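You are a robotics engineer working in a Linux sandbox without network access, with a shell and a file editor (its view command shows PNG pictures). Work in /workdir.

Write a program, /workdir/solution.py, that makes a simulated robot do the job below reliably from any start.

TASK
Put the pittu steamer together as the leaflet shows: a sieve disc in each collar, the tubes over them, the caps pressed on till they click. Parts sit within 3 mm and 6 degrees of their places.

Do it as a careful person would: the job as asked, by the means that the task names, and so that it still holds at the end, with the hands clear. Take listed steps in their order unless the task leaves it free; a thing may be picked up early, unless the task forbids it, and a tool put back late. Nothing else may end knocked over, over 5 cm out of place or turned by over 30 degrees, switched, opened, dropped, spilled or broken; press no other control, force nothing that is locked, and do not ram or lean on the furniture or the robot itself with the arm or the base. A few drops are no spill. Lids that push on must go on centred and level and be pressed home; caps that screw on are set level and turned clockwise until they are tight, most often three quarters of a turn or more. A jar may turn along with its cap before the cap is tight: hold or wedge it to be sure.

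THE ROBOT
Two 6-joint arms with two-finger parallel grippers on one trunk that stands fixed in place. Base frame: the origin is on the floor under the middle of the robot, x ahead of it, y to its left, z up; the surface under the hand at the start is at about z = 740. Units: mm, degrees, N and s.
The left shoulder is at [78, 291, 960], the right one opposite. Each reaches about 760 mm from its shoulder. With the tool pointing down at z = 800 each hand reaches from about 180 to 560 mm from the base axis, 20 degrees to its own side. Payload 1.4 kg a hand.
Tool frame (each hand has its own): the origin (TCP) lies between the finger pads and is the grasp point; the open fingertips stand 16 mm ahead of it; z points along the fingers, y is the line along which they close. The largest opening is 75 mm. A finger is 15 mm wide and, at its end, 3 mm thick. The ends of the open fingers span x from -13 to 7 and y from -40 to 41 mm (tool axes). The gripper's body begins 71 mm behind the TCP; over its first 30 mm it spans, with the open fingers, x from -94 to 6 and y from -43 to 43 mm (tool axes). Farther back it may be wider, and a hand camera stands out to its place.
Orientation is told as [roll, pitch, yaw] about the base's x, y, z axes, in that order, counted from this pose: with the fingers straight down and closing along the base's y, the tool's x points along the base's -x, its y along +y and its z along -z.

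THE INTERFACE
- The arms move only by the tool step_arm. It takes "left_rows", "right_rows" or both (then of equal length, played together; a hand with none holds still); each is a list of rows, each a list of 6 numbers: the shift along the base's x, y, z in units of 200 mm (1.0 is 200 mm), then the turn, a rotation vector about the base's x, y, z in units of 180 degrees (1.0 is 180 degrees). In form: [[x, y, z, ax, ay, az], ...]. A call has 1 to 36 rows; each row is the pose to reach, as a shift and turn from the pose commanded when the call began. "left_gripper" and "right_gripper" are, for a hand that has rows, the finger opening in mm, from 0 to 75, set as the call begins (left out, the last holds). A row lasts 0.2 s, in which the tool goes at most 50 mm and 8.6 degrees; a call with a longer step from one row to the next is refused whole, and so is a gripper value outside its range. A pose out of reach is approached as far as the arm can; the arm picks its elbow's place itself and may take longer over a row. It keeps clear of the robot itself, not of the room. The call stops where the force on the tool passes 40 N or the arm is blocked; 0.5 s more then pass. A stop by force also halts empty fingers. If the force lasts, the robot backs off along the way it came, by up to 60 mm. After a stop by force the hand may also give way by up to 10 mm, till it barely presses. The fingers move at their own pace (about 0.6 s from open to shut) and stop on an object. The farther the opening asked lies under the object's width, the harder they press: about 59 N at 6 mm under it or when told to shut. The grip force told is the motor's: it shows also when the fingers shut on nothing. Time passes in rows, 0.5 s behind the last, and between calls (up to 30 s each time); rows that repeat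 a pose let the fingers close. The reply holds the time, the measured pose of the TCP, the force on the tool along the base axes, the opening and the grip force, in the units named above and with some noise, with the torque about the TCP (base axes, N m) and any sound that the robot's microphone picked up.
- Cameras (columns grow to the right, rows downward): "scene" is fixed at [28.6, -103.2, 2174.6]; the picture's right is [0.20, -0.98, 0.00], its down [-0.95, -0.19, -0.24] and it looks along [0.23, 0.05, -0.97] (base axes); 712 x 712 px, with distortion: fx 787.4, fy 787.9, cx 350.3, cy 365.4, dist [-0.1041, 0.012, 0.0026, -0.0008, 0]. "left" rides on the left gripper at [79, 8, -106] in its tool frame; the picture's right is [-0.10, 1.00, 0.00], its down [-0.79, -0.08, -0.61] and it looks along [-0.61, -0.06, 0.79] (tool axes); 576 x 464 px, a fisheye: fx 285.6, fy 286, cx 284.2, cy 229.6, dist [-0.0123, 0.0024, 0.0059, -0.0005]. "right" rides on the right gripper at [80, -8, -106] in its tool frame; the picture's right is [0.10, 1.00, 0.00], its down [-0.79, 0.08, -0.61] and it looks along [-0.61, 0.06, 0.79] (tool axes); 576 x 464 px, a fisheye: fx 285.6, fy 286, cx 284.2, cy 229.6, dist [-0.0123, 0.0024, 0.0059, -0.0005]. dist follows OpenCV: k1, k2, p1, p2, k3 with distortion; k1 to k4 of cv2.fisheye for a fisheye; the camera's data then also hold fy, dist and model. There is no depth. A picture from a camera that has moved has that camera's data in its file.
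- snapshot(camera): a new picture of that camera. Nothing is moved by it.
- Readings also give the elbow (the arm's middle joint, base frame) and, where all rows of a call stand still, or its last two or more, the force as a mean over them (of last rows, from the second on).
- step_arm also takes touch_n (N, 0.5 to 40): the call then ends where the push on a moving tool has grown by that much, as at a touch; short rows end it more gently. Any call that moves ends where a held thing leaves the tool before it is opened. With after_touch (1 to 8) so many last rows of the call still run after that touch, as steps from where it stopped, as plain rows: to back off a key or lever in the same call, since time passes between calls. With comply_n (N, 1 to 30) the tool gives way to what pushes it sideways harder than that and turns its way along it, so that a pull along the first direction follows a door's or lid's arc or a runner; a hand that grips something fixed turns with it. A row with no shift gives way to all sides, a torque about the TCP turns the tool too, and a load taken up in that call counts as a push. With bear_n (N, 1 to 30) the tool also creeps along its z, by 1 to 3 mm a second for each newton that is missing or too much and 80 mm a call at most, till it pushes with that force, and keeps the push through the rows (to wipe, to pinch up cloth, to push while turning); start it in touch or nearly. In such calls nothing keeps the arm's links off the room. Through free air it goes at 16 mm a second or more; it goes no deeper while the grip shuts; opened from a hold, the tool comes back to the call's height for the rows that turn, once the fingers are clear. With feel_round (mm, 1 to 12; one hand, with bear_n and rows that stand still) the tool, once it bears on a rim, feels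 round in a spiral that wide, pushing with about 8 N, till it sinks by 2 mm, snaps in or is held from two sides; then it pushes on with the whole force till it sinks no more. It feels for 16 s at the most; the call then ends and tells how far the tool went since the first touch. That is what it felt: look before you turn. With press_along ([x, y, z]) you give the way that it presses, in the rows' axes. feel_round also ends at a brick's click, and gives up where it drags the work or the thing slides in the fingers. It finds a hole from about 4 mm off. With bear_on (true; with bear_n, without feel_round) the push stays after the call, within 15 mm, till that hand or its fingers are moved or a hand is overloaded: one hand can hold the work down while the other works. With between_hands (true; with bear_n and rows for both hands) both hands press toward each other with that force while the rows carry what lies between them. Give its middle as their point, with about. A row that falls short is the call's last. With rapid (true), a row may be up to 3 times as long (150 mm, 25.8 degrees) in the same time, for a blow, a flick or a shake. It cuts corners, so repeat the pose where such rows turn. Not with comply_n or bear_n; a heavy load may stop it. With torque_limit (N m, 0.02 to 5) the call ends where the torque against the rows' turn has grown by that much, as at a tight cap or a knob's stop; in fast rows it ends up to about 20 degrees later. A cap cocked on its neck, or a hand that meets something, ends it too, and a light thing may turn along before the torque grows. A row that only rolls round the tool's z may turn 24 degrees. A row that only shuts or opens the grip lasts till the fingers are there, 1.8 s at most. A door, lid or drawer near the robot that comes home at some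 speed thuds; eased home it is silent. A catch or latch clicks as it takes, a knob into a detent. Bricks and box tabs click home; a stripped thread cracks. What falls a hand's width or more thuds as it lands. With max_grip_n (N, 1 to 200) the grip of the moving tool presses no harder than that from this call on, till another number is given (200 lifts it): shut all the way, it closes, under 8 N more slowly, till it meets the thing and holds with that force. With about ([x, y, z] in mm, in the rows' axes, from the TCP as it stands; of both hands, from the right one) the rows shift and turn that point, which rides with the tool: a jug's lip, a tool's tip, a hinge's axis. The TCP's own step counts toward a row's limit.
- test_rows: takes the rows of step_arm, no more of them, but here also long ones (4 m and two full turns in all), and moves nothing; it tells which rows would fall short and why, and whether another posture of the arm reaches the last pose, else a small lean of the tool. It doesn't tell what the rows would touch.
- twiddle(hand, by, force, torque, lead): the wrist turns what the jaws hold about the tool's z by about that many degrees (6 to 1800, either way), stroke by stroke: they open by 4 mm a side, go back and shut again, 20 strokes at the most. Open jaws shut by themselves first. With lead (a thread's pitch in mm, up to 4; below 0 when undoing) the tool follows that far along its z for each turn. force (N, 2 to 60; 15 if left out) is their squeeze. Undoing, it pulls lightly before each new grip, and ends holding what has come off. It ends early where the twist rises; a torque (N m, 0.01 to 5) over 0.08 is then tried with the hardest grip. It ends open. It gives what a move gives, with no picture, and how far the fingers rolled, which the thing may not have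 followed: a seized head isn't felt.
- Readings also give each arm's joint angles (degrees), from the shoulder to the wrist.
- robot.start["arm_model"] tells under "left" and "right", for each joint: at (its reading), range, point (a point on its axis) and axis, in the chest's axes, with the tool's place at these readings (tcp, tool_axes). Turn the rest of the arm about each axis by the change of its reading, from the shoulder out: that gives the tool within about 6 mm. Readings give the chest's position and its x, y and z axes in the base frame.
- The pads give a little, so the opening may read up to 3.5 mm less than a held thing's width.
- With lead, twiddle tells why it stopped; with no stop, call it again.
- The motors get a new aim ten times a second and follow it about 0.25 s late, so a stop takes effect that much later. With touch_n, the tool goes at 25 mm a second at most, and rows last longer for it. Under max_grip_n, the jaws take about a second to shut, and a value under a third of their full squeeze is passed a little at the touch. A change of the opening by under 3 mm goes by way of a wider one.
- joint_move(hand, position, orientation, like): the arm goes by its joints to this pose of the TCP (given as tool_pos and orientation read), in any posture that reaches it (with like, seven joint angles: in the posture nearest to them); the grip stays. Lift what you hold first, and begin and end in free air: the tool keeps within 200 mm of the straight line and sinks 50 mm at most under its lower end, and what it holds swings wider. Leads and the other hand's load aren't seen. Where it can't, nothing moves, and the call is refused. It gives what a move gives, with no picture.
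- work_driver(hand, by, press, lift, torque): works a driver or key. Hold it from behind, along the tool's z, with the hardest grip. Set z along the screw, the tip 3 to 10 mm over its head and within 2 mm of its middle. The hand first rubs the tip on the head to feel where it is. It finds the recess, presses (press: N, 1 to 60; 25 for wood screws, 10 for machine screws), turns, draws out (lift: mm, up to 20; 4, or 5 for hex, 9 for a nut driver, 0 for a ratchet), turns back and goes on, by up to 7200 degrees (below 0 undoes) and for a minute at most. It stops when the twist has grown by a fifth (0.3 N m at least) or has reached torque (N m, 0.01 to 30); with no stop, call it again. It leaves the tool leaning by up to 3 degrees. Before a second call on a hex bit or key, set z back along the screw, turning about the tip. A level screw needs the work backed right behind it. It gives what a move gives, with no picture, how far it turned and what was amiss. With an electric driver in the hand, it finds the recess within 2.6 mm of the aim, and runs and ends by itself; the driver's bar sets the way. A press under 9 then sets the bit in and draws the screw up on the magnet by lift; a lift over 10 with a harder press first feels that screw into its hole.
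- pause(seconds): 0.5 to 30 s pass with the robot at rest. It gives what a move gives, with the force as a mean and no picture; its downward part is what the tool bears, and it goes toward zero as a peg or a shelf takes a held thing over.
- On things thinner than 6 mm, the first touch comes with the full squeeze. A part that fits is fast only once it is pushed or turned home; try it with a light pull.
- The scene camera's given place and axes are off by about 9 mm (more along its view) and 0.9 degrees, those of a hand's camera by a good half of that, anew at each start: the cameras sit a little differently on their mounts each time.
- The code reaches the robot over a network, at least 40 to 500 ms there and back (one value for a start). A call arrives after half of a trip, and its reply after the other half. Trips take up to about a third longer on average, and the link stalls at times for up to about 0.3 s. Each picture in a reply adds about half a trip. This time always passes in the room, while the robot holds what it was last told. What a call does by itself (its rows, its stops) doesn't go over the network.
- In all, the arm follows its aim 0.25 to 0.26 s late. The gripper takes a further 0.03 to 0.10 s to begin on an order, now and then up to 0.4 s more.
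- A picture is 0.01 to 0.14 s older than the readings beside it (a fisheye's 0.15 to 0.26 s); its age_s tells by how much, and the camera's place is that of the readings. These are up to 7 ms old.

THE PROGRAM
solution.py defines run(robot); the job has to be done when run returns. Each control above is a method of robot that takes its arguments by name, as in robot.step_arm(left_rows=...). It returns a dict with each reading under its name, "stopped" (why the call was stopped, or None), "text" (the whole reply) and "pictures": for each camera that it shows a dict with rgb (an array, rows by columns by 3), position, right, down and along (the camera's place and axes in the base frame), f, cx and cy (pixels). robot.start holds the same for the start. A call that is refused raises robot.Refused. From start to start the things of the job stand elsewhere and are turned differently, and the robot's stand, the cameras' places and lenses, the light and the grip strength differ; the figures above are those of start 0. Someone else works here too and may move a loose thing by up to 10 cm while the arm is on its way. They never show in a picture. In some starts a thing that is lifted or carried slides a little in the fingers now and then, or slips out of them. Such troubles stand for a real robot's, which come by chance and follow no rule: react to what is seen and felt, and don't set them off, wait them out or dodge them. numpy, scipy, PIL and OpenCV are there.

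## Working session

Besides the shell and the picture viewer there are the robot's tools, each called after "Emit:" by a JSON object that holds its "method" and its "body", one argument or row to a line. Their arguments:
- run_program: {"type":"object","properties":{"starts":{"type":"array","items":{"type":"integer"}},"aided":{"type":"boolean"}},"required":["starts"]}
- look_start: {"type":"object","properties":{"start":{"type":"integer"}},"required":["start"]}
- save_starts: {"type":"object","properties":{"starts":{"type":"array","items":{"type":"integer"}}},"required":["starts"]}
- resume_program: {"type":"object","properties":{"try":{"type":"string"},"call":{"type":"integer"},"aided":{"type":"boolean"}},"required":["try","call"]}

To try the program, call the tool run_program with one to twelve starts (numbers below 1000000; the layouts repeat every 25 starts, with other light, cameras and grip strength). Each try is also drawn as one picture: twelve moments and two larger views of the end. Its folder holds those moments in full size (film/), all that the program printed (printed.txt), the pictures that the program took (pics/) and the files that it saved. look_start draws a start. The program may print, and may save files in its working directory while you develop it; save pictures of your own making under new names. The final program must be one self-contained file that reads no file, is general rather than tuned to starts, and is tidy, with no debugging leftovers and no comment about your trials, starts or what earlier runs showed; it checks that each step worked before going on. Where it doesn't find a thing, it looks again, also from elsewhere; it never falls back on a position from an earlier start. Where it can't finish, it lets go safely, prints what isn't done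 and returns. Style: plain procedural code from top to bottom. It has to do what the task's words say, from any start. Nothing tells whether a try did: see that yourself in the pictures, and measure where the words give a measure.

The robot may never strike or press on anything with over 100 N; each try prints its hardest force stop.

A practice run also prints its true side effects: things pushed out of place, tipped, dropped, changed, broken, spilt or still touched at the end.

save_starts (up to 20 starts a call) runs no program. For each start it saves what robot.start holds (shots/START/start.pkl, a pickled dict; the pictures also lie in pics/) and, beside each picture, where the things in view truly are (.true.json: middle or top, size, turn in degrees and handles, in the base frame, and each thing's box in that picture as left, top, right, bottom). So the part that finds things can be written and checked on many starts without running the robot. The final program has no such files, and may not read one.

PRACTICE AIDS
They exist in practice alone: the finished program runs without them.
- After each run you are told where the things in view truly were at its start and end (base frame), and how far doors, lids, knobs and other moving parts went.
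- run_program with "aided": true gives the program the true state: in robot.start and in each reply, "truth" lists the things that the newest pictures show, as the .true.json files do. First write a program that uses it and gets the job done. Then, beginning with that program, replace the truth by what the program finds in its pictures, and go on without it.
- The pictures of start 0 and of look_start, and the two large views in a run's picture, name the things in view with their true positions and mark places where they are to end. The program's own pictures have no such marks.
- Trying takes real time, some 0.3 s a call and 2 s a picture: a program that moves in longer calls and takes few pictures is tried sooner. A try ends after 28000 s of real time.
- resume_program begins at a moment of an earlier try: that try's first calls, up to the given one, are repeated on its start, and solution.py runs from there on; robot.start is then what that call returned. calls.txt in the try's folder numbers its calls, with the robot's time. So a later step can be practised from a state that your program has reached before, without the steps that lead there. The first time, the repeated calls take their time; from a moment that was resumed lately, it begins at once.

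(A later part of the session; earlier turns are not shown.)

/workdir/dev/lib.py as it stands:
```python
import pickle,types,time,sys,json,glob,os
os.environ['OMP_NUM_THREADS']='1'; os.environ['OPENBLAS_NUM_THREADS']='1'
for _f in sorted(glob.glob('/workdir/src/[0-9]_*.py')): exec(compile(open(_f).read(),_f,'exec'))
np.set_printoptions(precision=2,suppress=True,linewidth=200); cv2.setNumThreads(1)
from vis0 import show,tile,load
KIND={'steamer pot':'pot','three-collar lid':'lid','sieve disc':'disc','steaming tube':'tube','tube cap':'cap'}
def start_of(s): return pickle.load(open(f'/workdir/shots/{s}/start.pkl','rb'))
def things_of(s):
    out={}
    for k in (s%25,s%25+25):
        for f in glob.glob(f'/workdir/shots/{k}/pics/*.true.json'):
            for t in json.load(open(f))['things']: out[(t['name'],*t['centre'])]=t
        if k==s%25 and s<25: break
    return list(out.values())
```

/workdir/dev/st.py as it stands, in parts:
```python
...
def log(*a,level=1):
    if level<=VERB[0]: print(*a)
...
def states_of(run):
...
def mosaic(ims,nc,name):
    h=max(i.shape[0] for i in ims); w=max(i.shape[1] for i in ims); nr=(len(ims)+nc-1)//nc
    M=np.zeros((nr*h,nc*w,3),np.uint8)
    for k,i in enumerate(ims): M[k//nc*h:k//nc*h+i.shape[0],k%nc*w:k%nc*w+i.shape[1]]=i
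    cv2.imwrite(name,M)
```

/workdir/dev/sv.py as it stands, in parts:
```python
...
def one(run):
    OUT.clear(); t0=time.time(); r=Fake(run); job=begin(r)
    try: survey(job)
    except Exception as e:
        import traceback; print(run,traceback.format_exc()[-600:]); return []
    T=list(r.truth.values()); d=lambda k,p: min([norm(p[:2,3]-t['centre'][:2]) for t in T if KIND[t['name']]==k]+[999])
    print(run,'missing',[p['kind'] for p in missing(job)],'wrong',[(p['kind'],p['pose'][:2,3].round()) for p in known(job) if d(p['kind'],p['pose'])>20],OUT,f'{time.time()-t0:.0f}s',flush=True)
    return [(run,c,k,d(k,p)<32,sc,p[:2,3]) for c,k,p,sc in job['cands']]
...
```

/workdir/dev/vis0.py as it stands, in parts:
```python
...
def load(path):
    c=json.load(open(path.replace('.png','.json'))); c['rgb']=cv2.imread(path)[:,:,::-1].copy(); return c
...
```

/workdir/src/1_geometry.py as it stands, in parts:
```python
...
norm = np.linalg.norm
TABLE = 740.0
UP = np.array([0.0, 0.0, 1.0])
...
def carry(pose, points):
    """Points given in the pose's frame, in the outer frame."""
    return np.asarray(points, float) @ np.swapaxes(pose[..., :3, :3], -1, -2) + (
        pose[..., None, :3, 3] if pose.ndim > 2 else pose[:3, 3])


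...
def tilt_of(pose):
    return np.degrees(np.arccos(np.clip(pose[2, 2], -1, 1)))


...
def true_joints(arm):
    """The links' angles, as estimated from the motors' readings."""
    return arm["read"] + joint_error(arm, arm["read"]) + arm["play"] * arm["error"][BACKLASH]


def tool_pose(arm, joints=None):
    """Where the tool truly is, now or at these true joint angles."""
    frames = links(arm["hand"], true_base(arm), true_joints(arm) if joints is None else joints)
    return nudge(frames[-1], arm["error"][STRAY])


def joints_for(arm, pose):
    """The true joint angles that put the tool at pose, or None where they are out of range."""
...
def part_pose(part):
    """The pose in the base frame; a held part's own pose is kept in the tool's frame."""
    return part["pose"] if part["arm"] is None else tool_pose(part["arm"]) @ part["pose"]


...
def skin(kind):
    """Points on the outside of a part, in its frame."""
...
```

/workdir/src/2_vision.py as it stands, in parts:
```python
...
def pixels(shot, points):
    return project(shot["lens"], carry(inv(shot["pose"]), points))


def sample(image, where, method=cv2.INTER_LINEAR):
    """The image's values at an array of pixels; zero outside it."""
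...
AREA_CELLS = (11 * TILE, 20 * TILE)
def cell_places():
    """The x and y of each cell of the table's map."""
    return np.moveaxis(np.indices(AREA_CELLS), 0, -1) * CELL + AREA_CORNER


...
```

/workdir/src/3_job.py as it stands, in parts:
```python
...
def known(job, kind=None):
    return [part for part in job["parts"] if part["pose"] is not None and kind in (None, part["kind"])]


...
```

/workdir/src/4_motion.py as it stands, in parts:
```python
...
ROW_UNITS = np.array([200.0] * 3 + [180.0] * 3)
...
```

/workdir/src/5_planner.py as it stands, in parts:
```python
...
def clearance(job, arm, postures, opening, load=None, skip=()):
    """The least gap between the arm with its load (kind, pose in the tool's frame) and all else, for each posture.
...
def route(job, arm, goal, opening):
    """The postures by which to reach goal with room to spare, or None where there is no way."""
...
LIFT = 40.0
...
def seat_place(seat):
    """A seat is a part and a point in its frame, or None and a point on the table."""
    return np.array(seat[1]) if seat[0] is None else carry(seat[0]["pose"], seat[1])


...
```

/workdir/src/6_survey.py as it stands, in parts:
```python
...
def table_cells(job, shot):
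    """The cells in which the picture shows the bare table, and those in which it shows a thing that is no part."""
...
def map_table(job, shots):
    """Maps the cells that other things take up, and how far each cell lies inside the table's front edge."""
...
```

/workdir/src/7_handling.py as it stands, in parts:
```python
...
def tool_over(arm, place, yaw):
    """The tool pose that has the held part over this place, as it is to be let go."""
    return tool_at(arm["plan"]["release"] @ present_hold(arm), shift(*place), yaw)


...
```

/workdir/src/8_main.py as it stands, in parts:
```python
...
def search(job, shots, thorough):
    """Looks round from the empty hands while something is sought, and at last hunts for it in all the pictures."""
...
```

```bash
cd /workdir/dev; cat > m1.py <<'E'
from sv import *
import lib
def rough_of(shot):
    c=shot['colour']; a,d=cv2.Sobel(c,-1,1,0)/8,cv2.Sobel(c,-1,0,1)/8
    return np.sqrt((a*a+d*d).sum(2))
def two(run):
    out=[]
    def hook(job,shots):
        feet=np.dstack([cell_places(),np.full(AREA_CELLS,TABLE)])
        for shot in shots:
            spots=pixels(shot,feet); w,o=table_cells(job,shot)
            out.append(dict(cam=shot['camera'],w=w,o=o,e=sample(norm(shot['cues'][...,:2],axis=2),spots).astype(np.float16),g=sample(rough_of(shot),spots).astype(np.float16),rgb=sample(shot['rgb'].astype(np.float32),spots).astype(np.uint8)))
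        old(job,shots)
        pickle.dump((out,[(p['kind'],p['pose']) for p in known(job)],job['inside'],job['clutter']),open(f'/tmp/m_{run}.pkl','wb'))
        pickle.dump(({k:v for k,v in job.items() if k!='robot'},[{k:(v.astype(np.float16) if k in('colour','cues','mask') else v) for k,v in s.items() if k!='rgb'} for s in shots]),open(f'/tmp/j_{run}.pkl','wb'))
    old=lib.map_table; lib.map_table=hook
    one(run); lib.map_table=old
if __name__=='__main__':
    from multiprocessing import Pool
    runs=[os.path.basename(d) for a in sys.argv[1:] for d in sorted(glob.glob(f'/workdir/runs/{a}*'))]
    Pool(2).map(two,runs,1)
E
df -h /tmp | tail -1; time python m1.py 023 024 020_start324
```

```text
/dev/vda        252G  9.8G   72G  12% /
023_start601 missing [] wrong [('pot', array([534., -43.])), ('lid', array([563., 198.])), ('disc', array([358.,  72.])), ('disc', array([332., 261.])), ('disc', array([408., 243.])), ('tube', array([ 370., -199.])), ('tube', array([ 666., -235.])), ('tube', array([ 470., -437.])), ('cap', array([ 560., -329.])), ('cap', array([ 524., -193.])), ('cap', array([ 378., -426.]))] [] 24s
023_start600 missing [] wrong [('pot', array([483.,  95.])), ('lid', array([617., 361.])), ('disc', array([278., 226.])), ('disc', array([370., 430.])), ('disc', array([316.,  -0.])), ('tube', array([ 535., -406.])), ('tube', array([ 506., -120.])), ('tube', array([ 395., -237.])), ('cap', array([ 402., -365.])), ('cap', array([ 286., -293.])), ('cap', array([ 366., -119.]))] [] 39s
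023_start602 missing [] wrong [('pot', array([543.,   3.])), ('lid', array([523., 384.])), ('disc', array([378., 352.])), ('disc', array([360., 460.])), ('disc', array([601., 161.])), ('tube', array([ 738., -300.])), ('tube', array([ 569., -202.])), ('tube', array([ 525., -308.])), ('cap', array([322.,  90.])), ('cap', array([ 315., -207.])), ('cap', array([ 445., -158.]))] [] 37s
023_start603 missing [] wrong [('pot', array([504., -50.])), ('lid', array([479., 333.])), ('disc', array([494., 170.])), ('disc', array([283.,  -9.])), ('disc', array([294., 159.])), ('tube', array([ 522., -249.])), ('tube', array([ 536., -365.])), ('tube', array([ 422., -309.])), ('cap', array([ 335., -103.])), ('cap', array([ 428., -219.])), ('cap', array([ 299., -298.]))] [] 24s
023_start604 missing [] wrong [('pot', array([541., -14.])), ('lid', array([539., 234.])), ('disc', array([315.,  65.])), ('disc', array([354., 194.])), ('disc', array([365., 286.])), ('tube', array([ 619., -308.])), ('tube', array([ 502., -286.])), ('tube', array([ 603., -188.])), ('cap', array([ 516., -197.])), ('cap', array([385., -87.])), ('cap', array([ 386., -184.]))] [] 16s
023_start605 missing [] wrong [('pot', array([494., -74.])), ('lid', array([471., 255.])), ('disc', array([310., -67.])), ('disc', array([423.,  87.])), ('disc', array([307., 185.])), ('tube', array([ 616., -375.])), ('tube', array([ 548., -243.])), ('tube', array([ 486., -347.])), ('cap', array([307.,  63.])), ('cap', array([ 405., -482.])), ('cap', array([ 341., -267.]))] [] 32s
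023_start606 missing [] wrong [('pot', array([540., -25.])), ('lid', array([594., 296.])), ('disc', array([369.,  61.])), ('disc', array([441., 386.])), ('disc', array([430., 159.])), ('tube', array([ 609., -396.])), ('tube', array([ 649., -210.])), ('tube', array([ 507., -194.])), ('cap', array([ 522., -373.])), ('cap', array([ 399., -249.])), ('cap', array([ 386., -354.]))] [] 23s
023_start607 missing [] wrong [('pot', array([618., -49.])), ('lid', array([655., 263.])), ('disc', array([492., 143.])), ('disc', array([437., 227.])), ('disc', array([406.,  81.])), ('tube', array([ 454., -326.])), ('tube', array([ 681., -271.])), ('tube', array([ 791., -386.])), ('cap', array([ 559., -445.])), ('cap', array([ 412., -126.])), ('cap', array([ 582., -230.]))] [] 18s
023_start608 missing [] wrong [('pot', array([511., -11.])), ('lid', array([515., 257.])), ('disc', array([305., 195.])), ('disc', array([313., 117.])), ('disc', array([326., 366.])), ('tube', array([ 527., -410.])), ('tube', array([ 590., -295.])), ('tube', array([ 564., -180.])), ('cap', array([ 400., -276.])), ('cap', array([ 341., -156.])), ('cap', array([ 309., -242.]))] [] 21s
023_start609 missing [] wrong [('pot', array([609., -69.])), ('lid', array([609., 232.])), ('disc', array([404., 378.])), ('disc', array([443., 259.])), ('disc', array([389.,  46.])), ('tube', array([ 671., -451.])), ('tube', array([ 565., -242.])), ('tube', array([ 743., -342.])), ('cap', array([ 484., -460.])), ('cap', array([ 456., -284.])), ('cap', array([390., -71.]))] [] 15s
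023_start610 missing [] wrong [('pot', array([556.,  16.])), ('lid', array([528., 255.])), ('disc', array([369., 185.])), ('disc', array([379.,   2.])), ('disc', array([375.,  97.])), ('tube', array([ 439., -278.])), ('tube', array([ 610., -136.])), ('tube', array([ 604., -355.])), ('cap', array([ 481., -176.])), ('cap', array([ 372., -105.])), ('cap', array([ 358., -422.]))] [] 13s
023_start611 missing [] wrong [('pot', array([552.,  15.])), ('lid', array([567., 244.])), ('disc', array([361., 185.])), ('disc', array([385., 320.])), ('disc', array([431., 390.])), ('tube', array([ 495., -213.])), ('tube', array([373.,  -1.])), ('tube', array([371.,  91.])), ('cap', array([ 382., -372.])), ('cap', array([ 669., -138.])), ('cap', array([ 707., -239.]))] [] 16s
024_start613 missing [] wrong [('pot', array([421., -31.])), ('lid', array([564., 282.])), ('disc', array([405., 343.])), ('disc', array([629.,   1.])), ('disc', array([375., 165.])), ('tube', array([ 402., -309.])), ('tube', array([ 618., -388.])), ('tube', array([ 505., -236.])), ('cap', array([594., -84.])), ('cap', array([ 608., -287.])), ('cap', array([ 443., -403.]))] [] 14s
024_start612 missing [] wrong [('pot', array([464., -68.])), ('lid', array([483., 232.])), ('disc', array([405., 403.])), ('disc', array([303., 156.])), ('disc', array([277., -33.])), ('tube', array([ 604., -371.])), ('tube', array([ 543., -272.])), ('tube', array([ 343., -431.])), ('cap', array([ 388., -302.])), ('cap', array([ 475., -437.])), ('cap', array([ 274., -134.]))] [] 25s
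024_start614 missing [] wrong [('pot', array([628.,  13.])), ('lid', array([653., 247.])), ('disc', array([494., 214.])), ('disc', array([472., 300.])), ('disc', array([ 436., -281.])), ('tube', array([ 639., -261.])), ('tube', array([ 527., -322.])), ('tube', array([ 774., -296.])), ('cap', array([ 487., -171.])), ('cap', array([447., -20.])), ('cap', array([ 435., -363.]))] [] 12s
024_start615 missing [] wrong [('pot', array([540.,  54.])), ('lid', array([576., 400.])), ('disc', array([468., 217.])), ('disc', array([350., 193.])), ('disc', array([404., 445.])), ('tube', array([ 509., -128.])), ('tube', array([ 549., -238.])), ('tube', array([ 612., -137.])), ('cap', array([ 350., -117.])), ('cap', array([ 433., -241.])), ('cap', array([333., -17.]))] [] 14s
024_start616 missing [] wrong [('pot', array([ 501., -122.])), ('lid', array([533., 114.])), ('disc', array([372., 271.])), ('disc', array([342.,  62.])), ('disc', array([355., -49.])), ('tube', array([ 358., -477.])), ('tube', array([ 533., -536.])), ('tube', array([ 306., -137.])), ('cap', array([ 339., -356.])), ('cap', array([ 550., -299.])), ('cap', array([ 256., -463.]))] ['  GIVENUP cap [ 256.5 -465.7  740. ]'] 14s
024_start617 missing [] wrong [('pot', array([489., -79.])), ('lid', array([576., 198.])), ('disc', array([441., 219.])), ('disc', array([427., 316.])), ('disc', array([332., 240.])), ('tube', array([ 320., -247.])), ('tube', array([ 650., -392.])), ('tube', array([ 515., -394.])), ('cap', array([ 527., -307.])), ('cap', array([ 420., -303.])), ('cap', array([ 406., -416.]))] [] 14s
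024_start618 missing [] wrong [('pot', array([624., -90.])), ('lid', array([581., 191.])), ('disc', array([398., 312.])), ('disc', array([485.,   5.])), ('disc', array([ 395., -301.])), ('tube', array([ 762., -386.])), ('tube', array([ 576., -479.])), ('tube', array([ 519., -288.])), ('cap', array([370., -89.])), ('cap', array([462., -93.])), ('cap', array([ 469., -429.]))] [] 14s
024_start619 missing [] wrong [('pot', array([ 552., -155.])), ('lid', array([540., 111.])), ('disc', array([388.,  19.])), ('disc', array([ 353., -102.])), ('disc', array([358., 201.])), ('tube', array([ 679., -433.])), ('tube', array([ 549., -459.])), ('tube', array([ 641., -316.])), ('cap', array([ 486., -327.])), ('cap', array([ 331., -220.])), ('cap', array([ 370., -527.]))] [] 21s
024_start620 missing [] wrong [('pot', array([597.,  63.])), ('lid', array([563., 326.])), ('disc', array([437., -11.])), ('disc', array([392., 102.])), ('disc', array([383., 371.])), ('tube', array([ 468., -342.])), ('tube', array([ 656., -216.])), ('tube', array([ 594., -106.])), ('cap', array([ 421., -203.])), ('cap', array([ 534., -226.])), ('cap', array([ 591., -369.]))] [] 21s
024_start621 missing [] wrong [('pot', array([554.,  60.])), ('lid', array([554., 327.])), ('disc', array([346.,  -7.])), ('disc', array([405., 360.])), ('disc', array([322., 340.])), ('tube', array([ 607., -205.])), ('tube', array([ 472., -232.])), ('tube', array([ 754., -255.])), ('cap', array([ 362., -170.])), ('cap', array([549., -90.])), ('cap', array([368., 192.]))] [] 23s
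024_start622 missing [] wrong [('pot', array([570., -45.])), ('lid', array([583., 256.])), ('disc', array([384., -29.])), ('disc', array([404., 328.])), ('disc', array([424.,  75.])), ('tube', array([ 636., -261.])), ('tube', array([ 533., -276.])), ('tube', array([ 807., -383.])), ('cap', array([ 579., -377.])), ('cap', array([ 395., -318.])), ('cap', array([ 406., -180.]))] [] 25s
024_start623 missing [] wrong [('pot', array([515.,  64.])), ('lid', array([513., 322.])), ('disc', array([304., 185.])), ('disc', array([320., -12.])), ('disc', array([329., 358.])), ('tube', array([ 620., -223.])), ('tube', array([ 522., -132.])), ('tube', array([ 323., -401.])), ('cap', array([ 390., -255.])), ('cap', array([ 572., -346.])), ('cap', array([ 409., -125.]))] [] 25s
020_start324 ~~~~~~^^^^^^^^^^^^^^
  File "/workdir/src/6_survey.py", line 237, in look_over
    shot = observe(job, camera)
  File "/workdir/src/6_survey.py", line 74, in observe
    shot = snap(job, camera)
  File "/workdir/src/6_survey.py", line 23, in snap
    picture = job["robot"].snapshot(camera=camera)["pictures"][camera]
              ~~~~~~~~~~~~~~~~~~~~~^^^^^^^^^^^^^^^
  File "/workdir/dev/sv.py", line 18, in snapshot
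    r=s.L[s.i][2]; pic=dict(r['pictures'][camera],rgb=np.array(Image.open(s.files[s.i]).convert('RGB'))); s.i+=1
                            ~~~~~~~~~~~~~^^^^^^^^
KeyError: 'scene'

real	4m21.259s
user	8m12.187s
sys	0m3.761s
```

```bash
cd /workdir; grep -n "LOST\|PLAN\|FAILED\|STOPPED\|hunted\|gripped" runs/024_start621/dev.txt | head -40; grep -n "LOST" -B12 runs/024_start621/dev.txt | cut -c1-220 | head -40
```

```text
35:[27 73] PLAN disc [346.  -7.] -> [ 490. -350.  740.] right lean 18 yaw -7 cost 14 6
44:[32 92]   gripped 10.7 [ 0.01 -0.22  0.17  0.27  0.08  0.02]
61:[46 132] PLAN pot [554.  61.] -> [398.   2. 740.] left lean 26 yaw -41 cost 6 2
72:[53 155]   gripped 4.2 [ 0.51  2.77 -0.23  0.35 -0.1   0.31]
86:[66 189] PLAN lid [555. 328.] -> [396.  -1. 814.] left lean 18 yaw -42 cost 6 1
93:[71 206]   gripped 48.5 [-0.56 -0.24  0.11 -0.2   0.08 -0.21]
123:[93 259] PLAN disc [ 490. -350.] -> [448.  -8. 835.] right lean 18 yaw 37 cost 7 1
132:[98 276]   gripped 10.4 [-0.93  0.78 -0.31 -0.08  0.13 -0.04]
162:[116 325] PLAN disc [406. 361.] -> [365. -41. 835.] left lean 18 yaw -48 cost 7 1
175:[122 343]   gripped 10.5 [-0.02 -0.06  0.16 -0.35  0.01 -0.04]
203:[138 389] PLAN disc [323. 342.] -> [377.  48. 835.] left lean 10 yaw -38 cost 11 3
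212:[140 396] FAILED disc
218:[142 404] PLAN disc [345. 283.] -> [377.  48. 835.] left lean 18 yaw -38 cost 12 1
227:[147 419]   gripped 10.3 [-0.02 -0.1   0.39  0.11  0.21  0.01]
257:[164 465] PLAN tube [ 472. -231.] -> [448.  -7. 825.] right lean 18 yaw 37 cost 9 3
268:[171 486]   gripped 59.3 [ 0.97  0.37 -0.08 -0.01 -0.36  0.07]
291:[187 532] PLAN tube [ 608. -203.] -> [378.  49. 825.] right lean 26 yaw 48 cost 24 13
298:[192 551]   gripped 59.3 [-0.75 -0.67  0.43  0.04  0.04  0.17]
328:[211 605] PLAN tube [ 755. -253.] -> [ 490. -230.  740.] right lean 60 yaw -11 cost 60 15
337:[217 631]   gripped 53.4 [-0.15 -0.23  0.71  0.09 -0.02 -0.11]
341:[221 648] STOPPED stopped in row 11 (right hand): the held thing left the tool; the commanded pose is now the measured one t: 648.3
352:[222 649]   LOST from the hand tube 0.0
353:[222 649] FAILED tube
388:[244 729] hunted tube 0.14232599338200597 [822.6  304.19 768.01] 89.57155203877505 -95.58230950224706
389:[244 729] PLAN none
422:[265 838] hunted tube 0.17503954961518708 [766.75 266.9  776.33] 94.28016079701004 -94.24963143984124
423:[265 838] PLAN none
456:[286 943] hunted tube 0.17807022044353638 [784.14 298.93 765.49] 94.87793269469773 -88.79272969479854
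457:[286 943] PLAN none
490:[307 1054] hunted tube 0.10287620986836951 [ 723.39 -560.35  767.31] 97.69072457214845 -170.19119123379417
491:[307 1054] PLAN none
340-[219 635]   route 2 1920 24 45
341-[221 648] STOPPED stopped in row 11 (right hand): the held thing left the tool; the commanded pose is now the measured one t: 648.3
342-left_tool_pos: [259.0, 343.6, 1056.6]
343-left_orientation: [0.3, -21.9, 12.1]
344-left_ft_force: [0.5, 0.3, -0.4]
345-left_wrist_torque: [-0.02, -0.01, 0.02]
346-left_gripper_width: 30.1
347-left_grip_force: 0.1
348-left_joint angles: [-12.1, -22.2, 0.0, 104.7, 75.7, 90.3, 0.0]
349-left_elbow: [-16.5, 284.8, 1205.8]
350-
351-[222 649]   glide r 59 push [ 1.  1.  1. -1.  1.  1.] miss [ -9.39  -8.95 -10.89  31.79  -7.69  -5.25]
352:[222 649]   LOST from the hand tube 0.0
```

```bash
cd /workdir/dev; cat > m2.py <<'E'
from st import *
ims=[]
for run in sys.argv[1:]:
    out,parts,inside,clutter=pickle.load(open(f'/tmp/m_{run}.pkl','rb'))
    for k in (0,6,7,8,9):
        o=out[k]; sh=(o['w']|o['o']); g=np.clip(o['g'].astype(float)/0.15,0,1)*255
        ims.append(np.clip(o['rgb'][::-1,::-1,::-1]*1.5,0,255).astype(np.uint8)); ims.append(np.dstack([g,g,np.where(sh,g,120)])[::-1,::-1].astype(np.uint8))
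mosaic(ims,4,'/tmp/a.png')
E
python m2.py 024_start620 024_start623; python - <<'E'
from st import *
L=pickle.load(open('/workdir/runs/024_start621/log.pkl','rb'))
for i in range(216,222):
    n,k,r=L[i]
    print(i,n,r.get('t'),r.get('right_tool_pos'),r.get('right_orientation'),r.get('right_gripper_width'),r.get('right_grip_force'),r.get('stopped'),r.get('heard'))
    if i==220: print(np.array(k['right_rows'])*ROW_UNITS)
E
```

```text
216 step_arm 631.3 [750.4, -254.1, 879.0] [-11.6, -66.7, 35.6] 53.4 56.4 None None
217 step_arm 634.7 [749.5, -255.4, 912.4] [-10.7, -66.2, 34.7] 53.4 56.0 None None
218 snapshot None None None None None None None
219 step_arm 645.3 [370.3, -341.0, 1022.4] [-4.7, -37.8, -6.0] 53.4 55.7 None None
220 step_arm 648.3 [463.6, -280.4, 951.1] [-5.7, -55.1, -4.7] 0.0 43.1 stopped in row 11 (right hand): the held thing left the tool; the commanded pose is now the measured one thud, thud, thud
[[  16.01    5.09   -8.79   -0.62   -2.14    0.11]
 [  30.62   10.97  -17.34   -1.12   -4.27    0.2 ]
 [  43.8    17.5   -25.57   -1.5    -6.39    0.27]
 [  55.56   24.52  -33.45   -1.76   -8.49    0.33]
 [  65.92   31.88  -40.94   -1.92  -10.54    0.37]
 [  74.93   39.46  -48.     -1.97  -12.54    0.4 ]
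 [  82.65   47.12  -54.61   -1.94  -14.49    0.42]
 [  89.15   54.75  -60.75   -1.82  -16.37    0.42]
 [  94.53   62.24  -66.41   -1.64  -18.16    0.41]
 [  98.88   69.49  -71.58   -1.39  -19.87    0.4 ]
 [ 102.31   76.43  -76.28   -1.09  -21.49    0.38]
 [ 104.94   82.98  -80.5    -0.76  -23.01    0.35]
 [ 106.87   89.1   -84.25   -0.4   -24.41    0.31]
 [ 108.22   94.74  -87.57   -0.03  -25.71    0.27]
 [ 109.08   99.86  -90.46    0.34  -26.89    0.23]
 [ 109.57  104.44  -92.95    0.71  -27.94    0.19]
 [ 109.77  108.45  -95.05    1.05  -28.87    0.15]
 [ 109.78  111.88  -96.8     1.36  -29.67    0.12]
 [ 109.67  114.72  -98.2     1.64  -30.33    0.09]
 [ 109.5   116.95  -99.28    1.86  -30.85    0.06]
 [ 109.34  118.56 -100.05    2.03  -31.23    0.04]
 [ 109.23  119.54 -100.51    2.13  -31.46    0.03]
 [ 109.19  119.87 -100.66    2.16  -31.54    0.02]
 [ 109.19  119.87 -100.66    2.16  -31.54    0.02]
 [ 109.19  119.87 -100.66    2.16  -31.54    0.02]
 [ 109.19  119.87 -100.66    2.16  -31.54    0.02]
 [ 112.3   119.31  -88.95    2.4   -32.04    0.98]]
221 joint_move 649.4 [463.2, -280.1, 951.0] [-5.8, -55.0, -4.7] 0.0 43.1 None None
```

View /tmp/a.png

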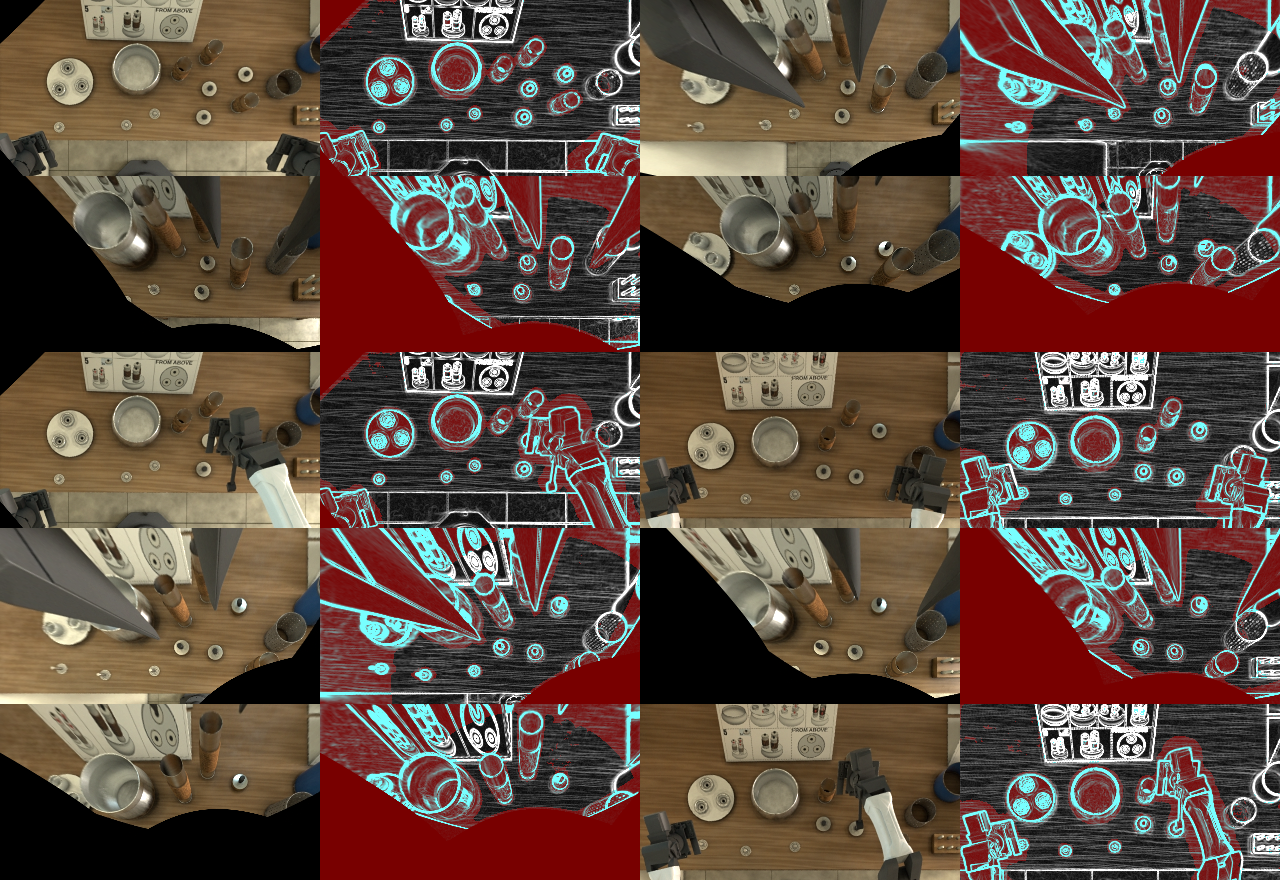

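```bash
cd /workdir/dev; cat > r1.py <<'E'
from st import *
for s in states_of('024_start621'):
    if s['i']>=219: break
job=s['job']; arm=job['arms']['right']; print(s['i'],arm['held']['kind'])
plan=arm['plan']; seat=plan['seat']
goal=joints_for(arm,tool_over(arm,seat_place(seat)+UP*LIFT,plan['yaw']))
q=true_joints(arm); print(q,goal)
load=('tube',arm['held']['pose'])
P=np.linspace(q,goal,15)
print(clearance(job,arm,P,53,load)); print(clearance(job,arm,P,53,None))
for p in P: print((tool_pose(arm,p)@load[1])[:3,3],tilt_of(tool_pose(arm,p)@load[1]))
print(route(job,arm,goal,53))
for p in known(job): print(p['kind'],part_pose(p)[:3,3])
E
python r1.py; sed -n 1,366p ../src/1_geometry.py | grep -n "def \|^[A-Z_]* =" 
```

```text
219 tube
[ -0.12  61.12  53.7    8.95  68.99 -11.68] [ 18.09   7.5  138.89 -22.06 114.09  16.38]
[11.65  7.    7.    3.    7.94 15.49 29.12 43.27 49.28 49.24 48.65 47.5  45.77 43.47 40.57]
[ 11.65   7.     7.     3.     7.94  15.49  31.25  51.    71.    91.   111.   120.92 109.05  99.9   93.86]
[ 752.07 -252.62  772.83] 0.9025374360802291
[ 740.   -245.43  776.47] 1.5797420463175278
[ 726.52 -238.77  779.79] 2.1509058530092773
[ 711.71 -232.74  782.73] 2.609653202053997
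[ 695.66 -227.44  785.26] 2.9538081353254495
[ 678.46 -222.95  787.31] 3.1821620971969127
[ 660.22 -219.36  788.86] 3.29396758005357
[ 641.03 -216.74  789.87] 3.288809245962481
[ 621.01 -215.15  790.31] 3.166560941165902
[ 600.27 -214.66  790.15] 2.9273674441130413
[ 578.93 -215.32  789.38] 2.5716338134971397
[ 557.11 -217.15  787.99] 2.1000165711803844
[ 534.94 -220.2   785.96] 1.5134145585028294
[ 512.52 -224.48  783.3 ] 0.8129586408603794
[ 490. -230.  780.] 1.9090959104164224e-06
[[-12.   -22.   105.    76.    90.     0.  ]
 [ 18.09   7.5  138.89 -22.06 114.09  16.38]]
pot [397.04   0.39 740.01]
lid [397.19   0.48 814.51]
disc [448.59  -6.93 835.68]
disc [365.02 -40.52 835.22]
disc [377.71  48.65 835.62]
tube [377.75  49.6  824.66]
tube [448.62  -6.72 824.78]
tube [ 752.07 -252.62  772.83]
cap [ 363.4  -167.87  739.99]
cap [549.96 -88.06 740.  ]
cap [368.87 193.81 739.99]
16:TABLE = 740.0
17:UP = np.array([0.0, 0.0, 1.0])
18:SIDE = {"left": 1, "right": -1}
19:DOWN = np.diag([-1.0, 1.0, -1.0, 1.0])
24:def shift(x, y, z):
30:def turn(axis, degrees):
41:def carry(pose, points):
47:def nudge(pose, step):
54:def step_between(start, end):
59:def lever(origin, point):
66:def in_axes(pose):
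71:def tilt_of(pose):
75:def untwisted(pose):
81:def yaw_of(pose):
85:def disc_grid(radius, spacing):
94:UPPER_ARM = 264.0
95:FOREARM = np.hypot(245.0, 60.0)
96:FOREARM_BEND = np.degrees(np.arctan2(60.0, 245.0))
97:WRIST_TO_TOOL = np.array([44.0, 0.0, 166.3])
98:JOINT_LOW = np.array([-100.0, -80.0, 22.0, -84.0, 10.0, -110.0])
99:JOINT_HIGH = np.array([100.0, 112.0, 150.0, 84.0, 170.0, 110.0])
100:GRIPPER_WEIGHT = 7.0
101:GRIPPER_MIDDLE = np.array([-35.0, 0.0, -100.0])
102:FLEX = np.array([0.0, 0.0, 0.0, 0.8, 0.8, 0.0])
106:def links(hand, base, joints):
118:def solve_joints(hand, base, pose):
137:def jacobian(hand, frames, point):
146:def torques(hand, frames, point, weight):
151:def nominal_base(hand):
155:def true_base(arm):
159:def load_torques(arm, joints):
168:def joint_error(arm, joints):
175:def true_joints(arm):
180:def tool_pose(arm, joints=None):
186:def joints_for(arm, pose):
195:def aim(point, yaw, lean):
200:def bearing_of(hand, point):
205:FINGER_CORNERS = np.array([(7.1, 2.8, 14.5), (7.0, 7.2, -10.6), (7.1, 20.2, -42.0), (7.0, 25.0, -72.0),
208:FINGER_EDGES = ((0, 1, 8), (1, 2, 16), (4, 5, 3), (5, 6, 16))
211:def along(start, end, count, radius):
216:def gripper_balls(opening, mount):
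226:def body_balls(arm, joints, opening):
244:COLLARS = [carry(turn(2, 120.0 * i), (52.0, 0, 0)) for i in range(3)]
246:SHAPES = {
272:def pieces(kind):
278:def part_pose(part):
283:def hides(kind, points, eye):
304:def circle(angles):
308:def outline(kind, eye):
333:def placed(marks, pose):
338:def skin(kind):
347:def middle_of(kind, pose):
351:def resting(kind, support, tilt):
357:def finger_outline(opening, eye):
```

```bash
cd /workdir/dev; cat > m3.py <<'E'
from st import *
import lib
THR=float(sys.argv[1]); IT=int(sys.argv[2])
def cells2(job, shot):
    feet = np.dstack([cell_places(), np.full(AREA_CELLS, TABLE)])
    mask, spots, sight = shot["mask"].copy(), pixels(shot, feet), shot["pose"][:3, 3] - feet
    for part in known(job):
        corners = pixels(shot, carry(part_pose(part), skin(part["kind"])))
        cv2.fillConvexPoly(mask, cv2.convexHull(corners.astype(np.int32)), 0)
    shown = sample(cv2.erode(mask, np.ones((9, 9), np.uint8)), spots) > 0.99
    shown &= sight[..., 2] > 0.5 * norm(sight, axis=2)
    other = shown & ((abs(sample(shot["cues"], spots)[..., 2]) > 0.6) | (sample(shot['contrast'],spots)>THR))
    other |= shown & ndimage.binary_closing(other, iterations=IT)
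    return ndimage.binary_opening(shown & ~other, iterations=2), other
ims=[]
for f in sorted(glob.glob('/tmp/j_0*.pkl')):
    job,shots=pickle.load(open(f,'rb'))
    for s in shots:
        for k in ('colour','cues','mask'): s[k]=s[k].astype(np.float32)
        c=s['colour']; a,d=cv2.Sobel(c,-1,1,0)/8,cv2.Sobel(c,-1,0,1)/8
        s['contrast']=np.sqrt(cv2.GaussianBlur((a*a+d*d).sum(2),(0,0),0.9))
    old=job['clutter'].copy(); oldin=job['inside'].copy()
    lib.table_cells=cells2; map_table(job,shots); new=job['clutter']
    rgb=pickle.load(open(f.replace('j_','m_'),'rb'))[0][0]['rgb'][...,::-1].astype(float)
    rgb*=110/np.median(rgb[rgb>0]); rgb[new&~old]=rgb[new&~old]*0.5+(0,0,128); rgb[old&~new]=(255,0,0); rgb[old&new]=rgb[old&new]*0.5+(0,128,0)
    rgb[abs(job['inside'])<2]=255
    im=np.ascontiguousarray(np.clip(rgb,0,255).astype(np.uint8)[::-1,::-1]); cv2.putText(im,f[-7:-4],(2,14),0,0.5,(0,255,255)); ims.append(im)
    print(f[-7:-4],(new&~old).sum(),(old&~new).sum(),abs(job['inside']-oldin).max().round(1),end=' | ')
mosaic(ims,4,'/tmp/a.png')
E
python m3.py 0.07 4
```

```text
600 1328 11 4.0 | 601 541 50 12.0 | 602 1515 0 35.5 | 603 1043 21 11.7 | 604 1040 79 16.9 | 605 1180 46 11.6 | 606 1953 512 64.0 | 607 984 138 31.2 | 608 1472 0 9.6 | 609 955 33 17.5 | 610 1122 29 8.0 | 611 1682 0 42.0 | 612 1051 11 12.6 | 613 1179 130 8.4 | 614 1016 32 25.5 | 615 1535 0 16.6 | 616 1014 223 17.9 | 617 1131 106 8.0 | 618 580 115 16.9 | 619 517 0 13.1 | 620 1201 0 20.8 | 621 1344 0 12.0 | 622 574 21 20.2 | 623 1842 0 4.0 | 
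```

View /tmp/a.png

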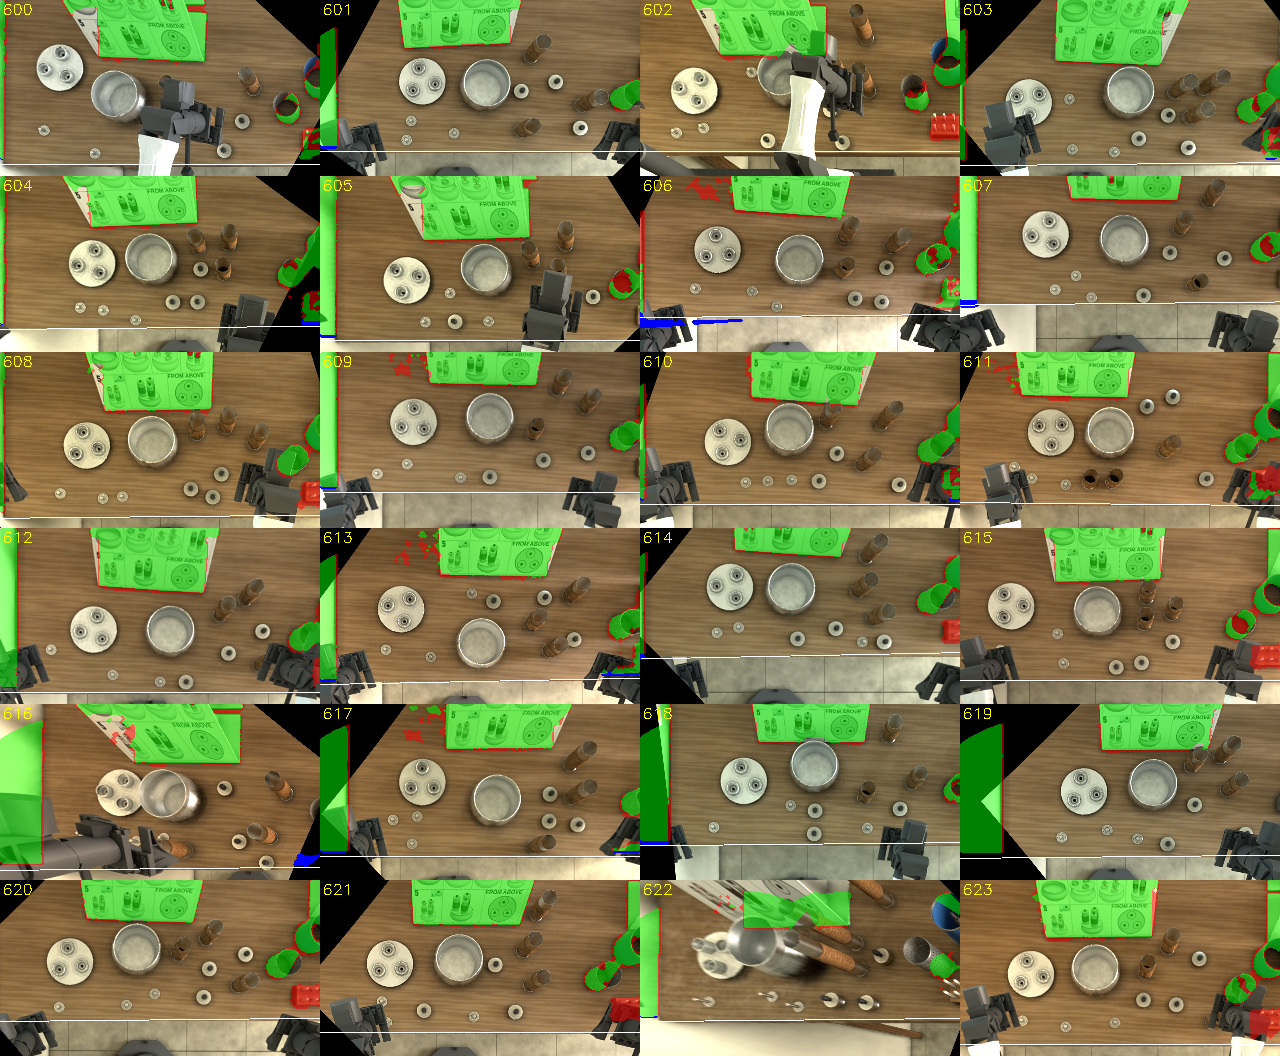

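```bash
cd /workdir/dev; sed -i "s/    rgb\[abs(job\['inside'\])<2\]=255/    rgb[abs(oldin)<2]=(255,255,0); rgb[abs(job['inside'])<2]=(0,255,255)/" m3.py; python m3.py 0.095 5
```

```text
600 867 12 8.5 | 601 332 0 15.8 | 602 1192 0 31.5 | 603 773 21 10.2 | 604 766 57 15.7 | 605 808 15 4.5 | 606 1874 512 60.5 | 607 662 87 19.9 | 608 1030 0 8.6 | 609 898 0 9.5 | 610 754 22 10.0 | 611 1489 0 36.3 | 612 477 11 12.6 | 613 1115 79 16.7 | 614 628 40 31.5 | 615 1277 0 6.4 | 616 778 38 8.7 | 617 908 189 17.9 | 618 264 69 9.5 | 619 285 0 0.0 | 620 1126 0 12.0 | 621 1031 0 16.1 | 622 565 0 23.6 | 623 1292 0 4.0 | 
```

View /tmp/a.png

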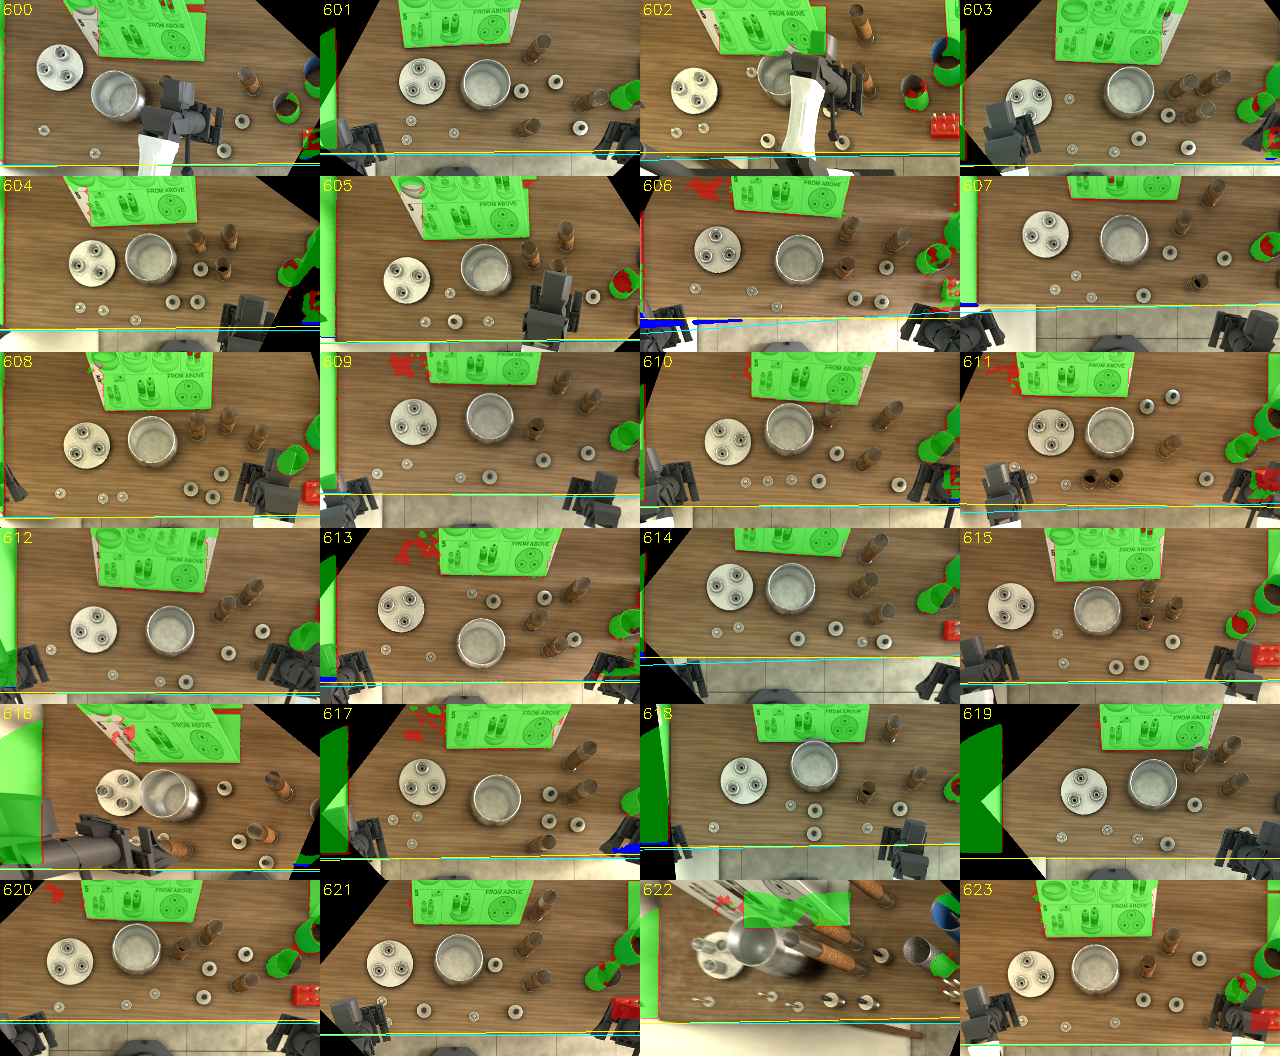

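```bash
cd /workdir/dev; python - <<'E'
s=open('m3.py').read()
a=s.index("    other = shown & ((abs"); b=s.index("    return ndimage.binary_opening(shown & ~other")
s=s[:a]+'''    edges = ndimage.binary_dilation(shown & (sample(shot['contrast'],spots)>THR), iterations=IT)
    other = shown & ((abs(sample(shot["cues"], spots)[..., 2]) > 0.6) | ndimage.binary_erosion(edges, iterations=IT, border_value=1))
'''+s[b:]
open('m3.py','w').write(s)
E
python m3.py 0.08 5
```

```text
600 1033 20 8.9 | 601 442 16 16.8 | 602 1278 0 31.5 | 603 871 13 4.0 | 604 824 79 16.8 | 605 788 46 11.6 | 606 1385 515 64.5 | 607 823 121 26.7 | 608 1235 0 9.3 | 609 563 16 13.5 | 610 831 33 12.8 | 611 1270 0 40.8 | 612 728 11 12.6 | 613 685 94 16.7 | 614 822 36 28.8 | 615 1225 0 16.6 | 616 724 62 17.2 | 617 573 191 13.8 | 618 437 78 9.9 | 619 447 0 10.9 | 620 1051 0 20.5 | 621 1159 0 12.0 | 622 393 17 19.8 | 623 1530 0 4.0 | 
```

View /tmp/a.png

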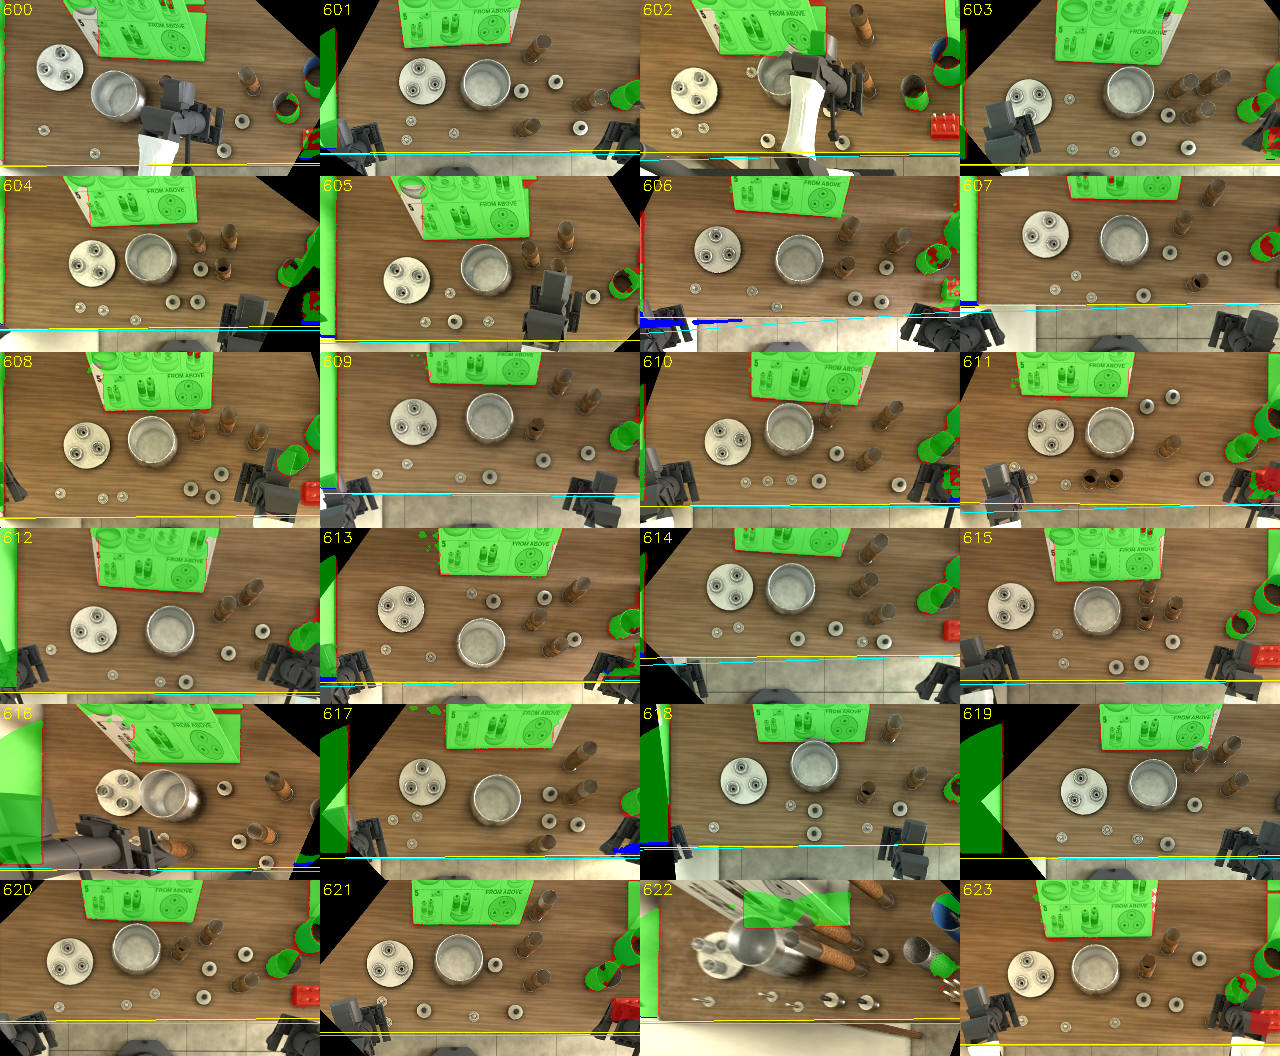

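```bash
cd /workdir/dev; python - <<'E'
import glob,re,collections,numpy as np
R=collections.defaultdict(list)
for f in sorted(glob.glob('/workdir/runs/0[12][0-9]_*/dev.txt')):
    if int(f.split('/')[3][:3])<17: continue
    cur=None;last=None
    for l in open(f):
        if ' PLAN ' in l:
            if cur and last is not None: R[cur].append((last,f.split('/')[3]))
            last=None; m=re.search(r'PLAN (\w+) .*-> \[(.*?)\].*lean (-?\d+)',l)
            cur=(m[1],int(m[3])>85 or int(m[3])<0) if m and float(m[2].split()[2])==740 else None
        elif 'pushed' in l and cur:
            last=float(re.search(r'\[([^\[]*)\] (True|False)',l)[1].split()[2])
for k,v in R.items():
    z=np.array([a for a,b in v]); print(k,len(z),np.percentile(z,(0,10,50,90)).round(1),sorted(v)[-4:])
E
cat ed.py
```

```text
('pot', False) 69 [-3.4  0.1  0.8  1.8] [(2.21, '024_start622'), (2.31, '018_start201'), (2.4, '022_start509'), (2.44, '022_start511')]
('tube', False) 36 [-3.1 -2.4 -1.4  0. ] [(0.11, '022_start511'), (1.06, '024_start618'), (22.38, '024_start620'), (23.61, '024_start620')]
('disc', False) 26 [-1.4 -1.1 -0.5  0. ] [(-0.05, '018_start203'), (0.12, '024_start618'), (0.77, '021_start316'), (25.33, '024_start620')]
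('lid', False) 4 [0.7 0.8 1.1 1.4] [(0.73, '022_start511'), (1.01, '018_start203'), (1.1, '022_start508'), (1.46, '022_start506')]
('cap', True) 1 [29.9 29.9 29.9 29.9] [(29.91, '019_start1')]
('tube', True) 3 [-0.2  0.2  1.7 22.1] [(-0.21, '019_start5'), (1.66, '024_start620'), (27.22, '023_start601')]
('cap', False) 29 [-1.8 -1.7 -0.6  0.8] [(0.75, '020_start315'), (1.04, '020_start316'), (1.46, '020_start316'), (3.06, '020_start316')]
"""Edit helper: all edits are checked first and written only if every one matches exactly once."""
import glob
_files = {}
def _get(n):
    f = n if '/' in str(n) else glob.glob(f'/workdir/src/{n}_*.py')[0]
    if f not in _files: _files[f] = open(f).read()
    return f
def rep(n, old, new, count=1):
    f = _get(n); assert _files[f].count(old) == count, (f, _files[f].count(old), old[:80])
    _files[f] = _files[f].replace(old, new)
def fun(n, name, new):
    """Replaces the top-level function name (empty new deletes it)."""
    import re
    f = _get(n); m = re.search(r'^def ' + name + r'\(.*?(?=^\S|\Z)', _files[f], re.S | re.M)
    start = m.start(); rest = _files[f][start:]; lines = rest.split('\n'); k = 1
    while k < len(lines) and (lines[k] == '' or lines[k][0] == ' '): k += 1
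    tail = '\n'.join(lines[k:])
    _files[f] = _files[f][:start] + (new.strip('\n') + ('\n\n\n' if tail else '\n') if new.strip() else '') + tail
def save():
    for f, s in _files.items(): compile(s, f, 'exec')
    for f, s in _files.items(): open(f, 'w').write(s)
```

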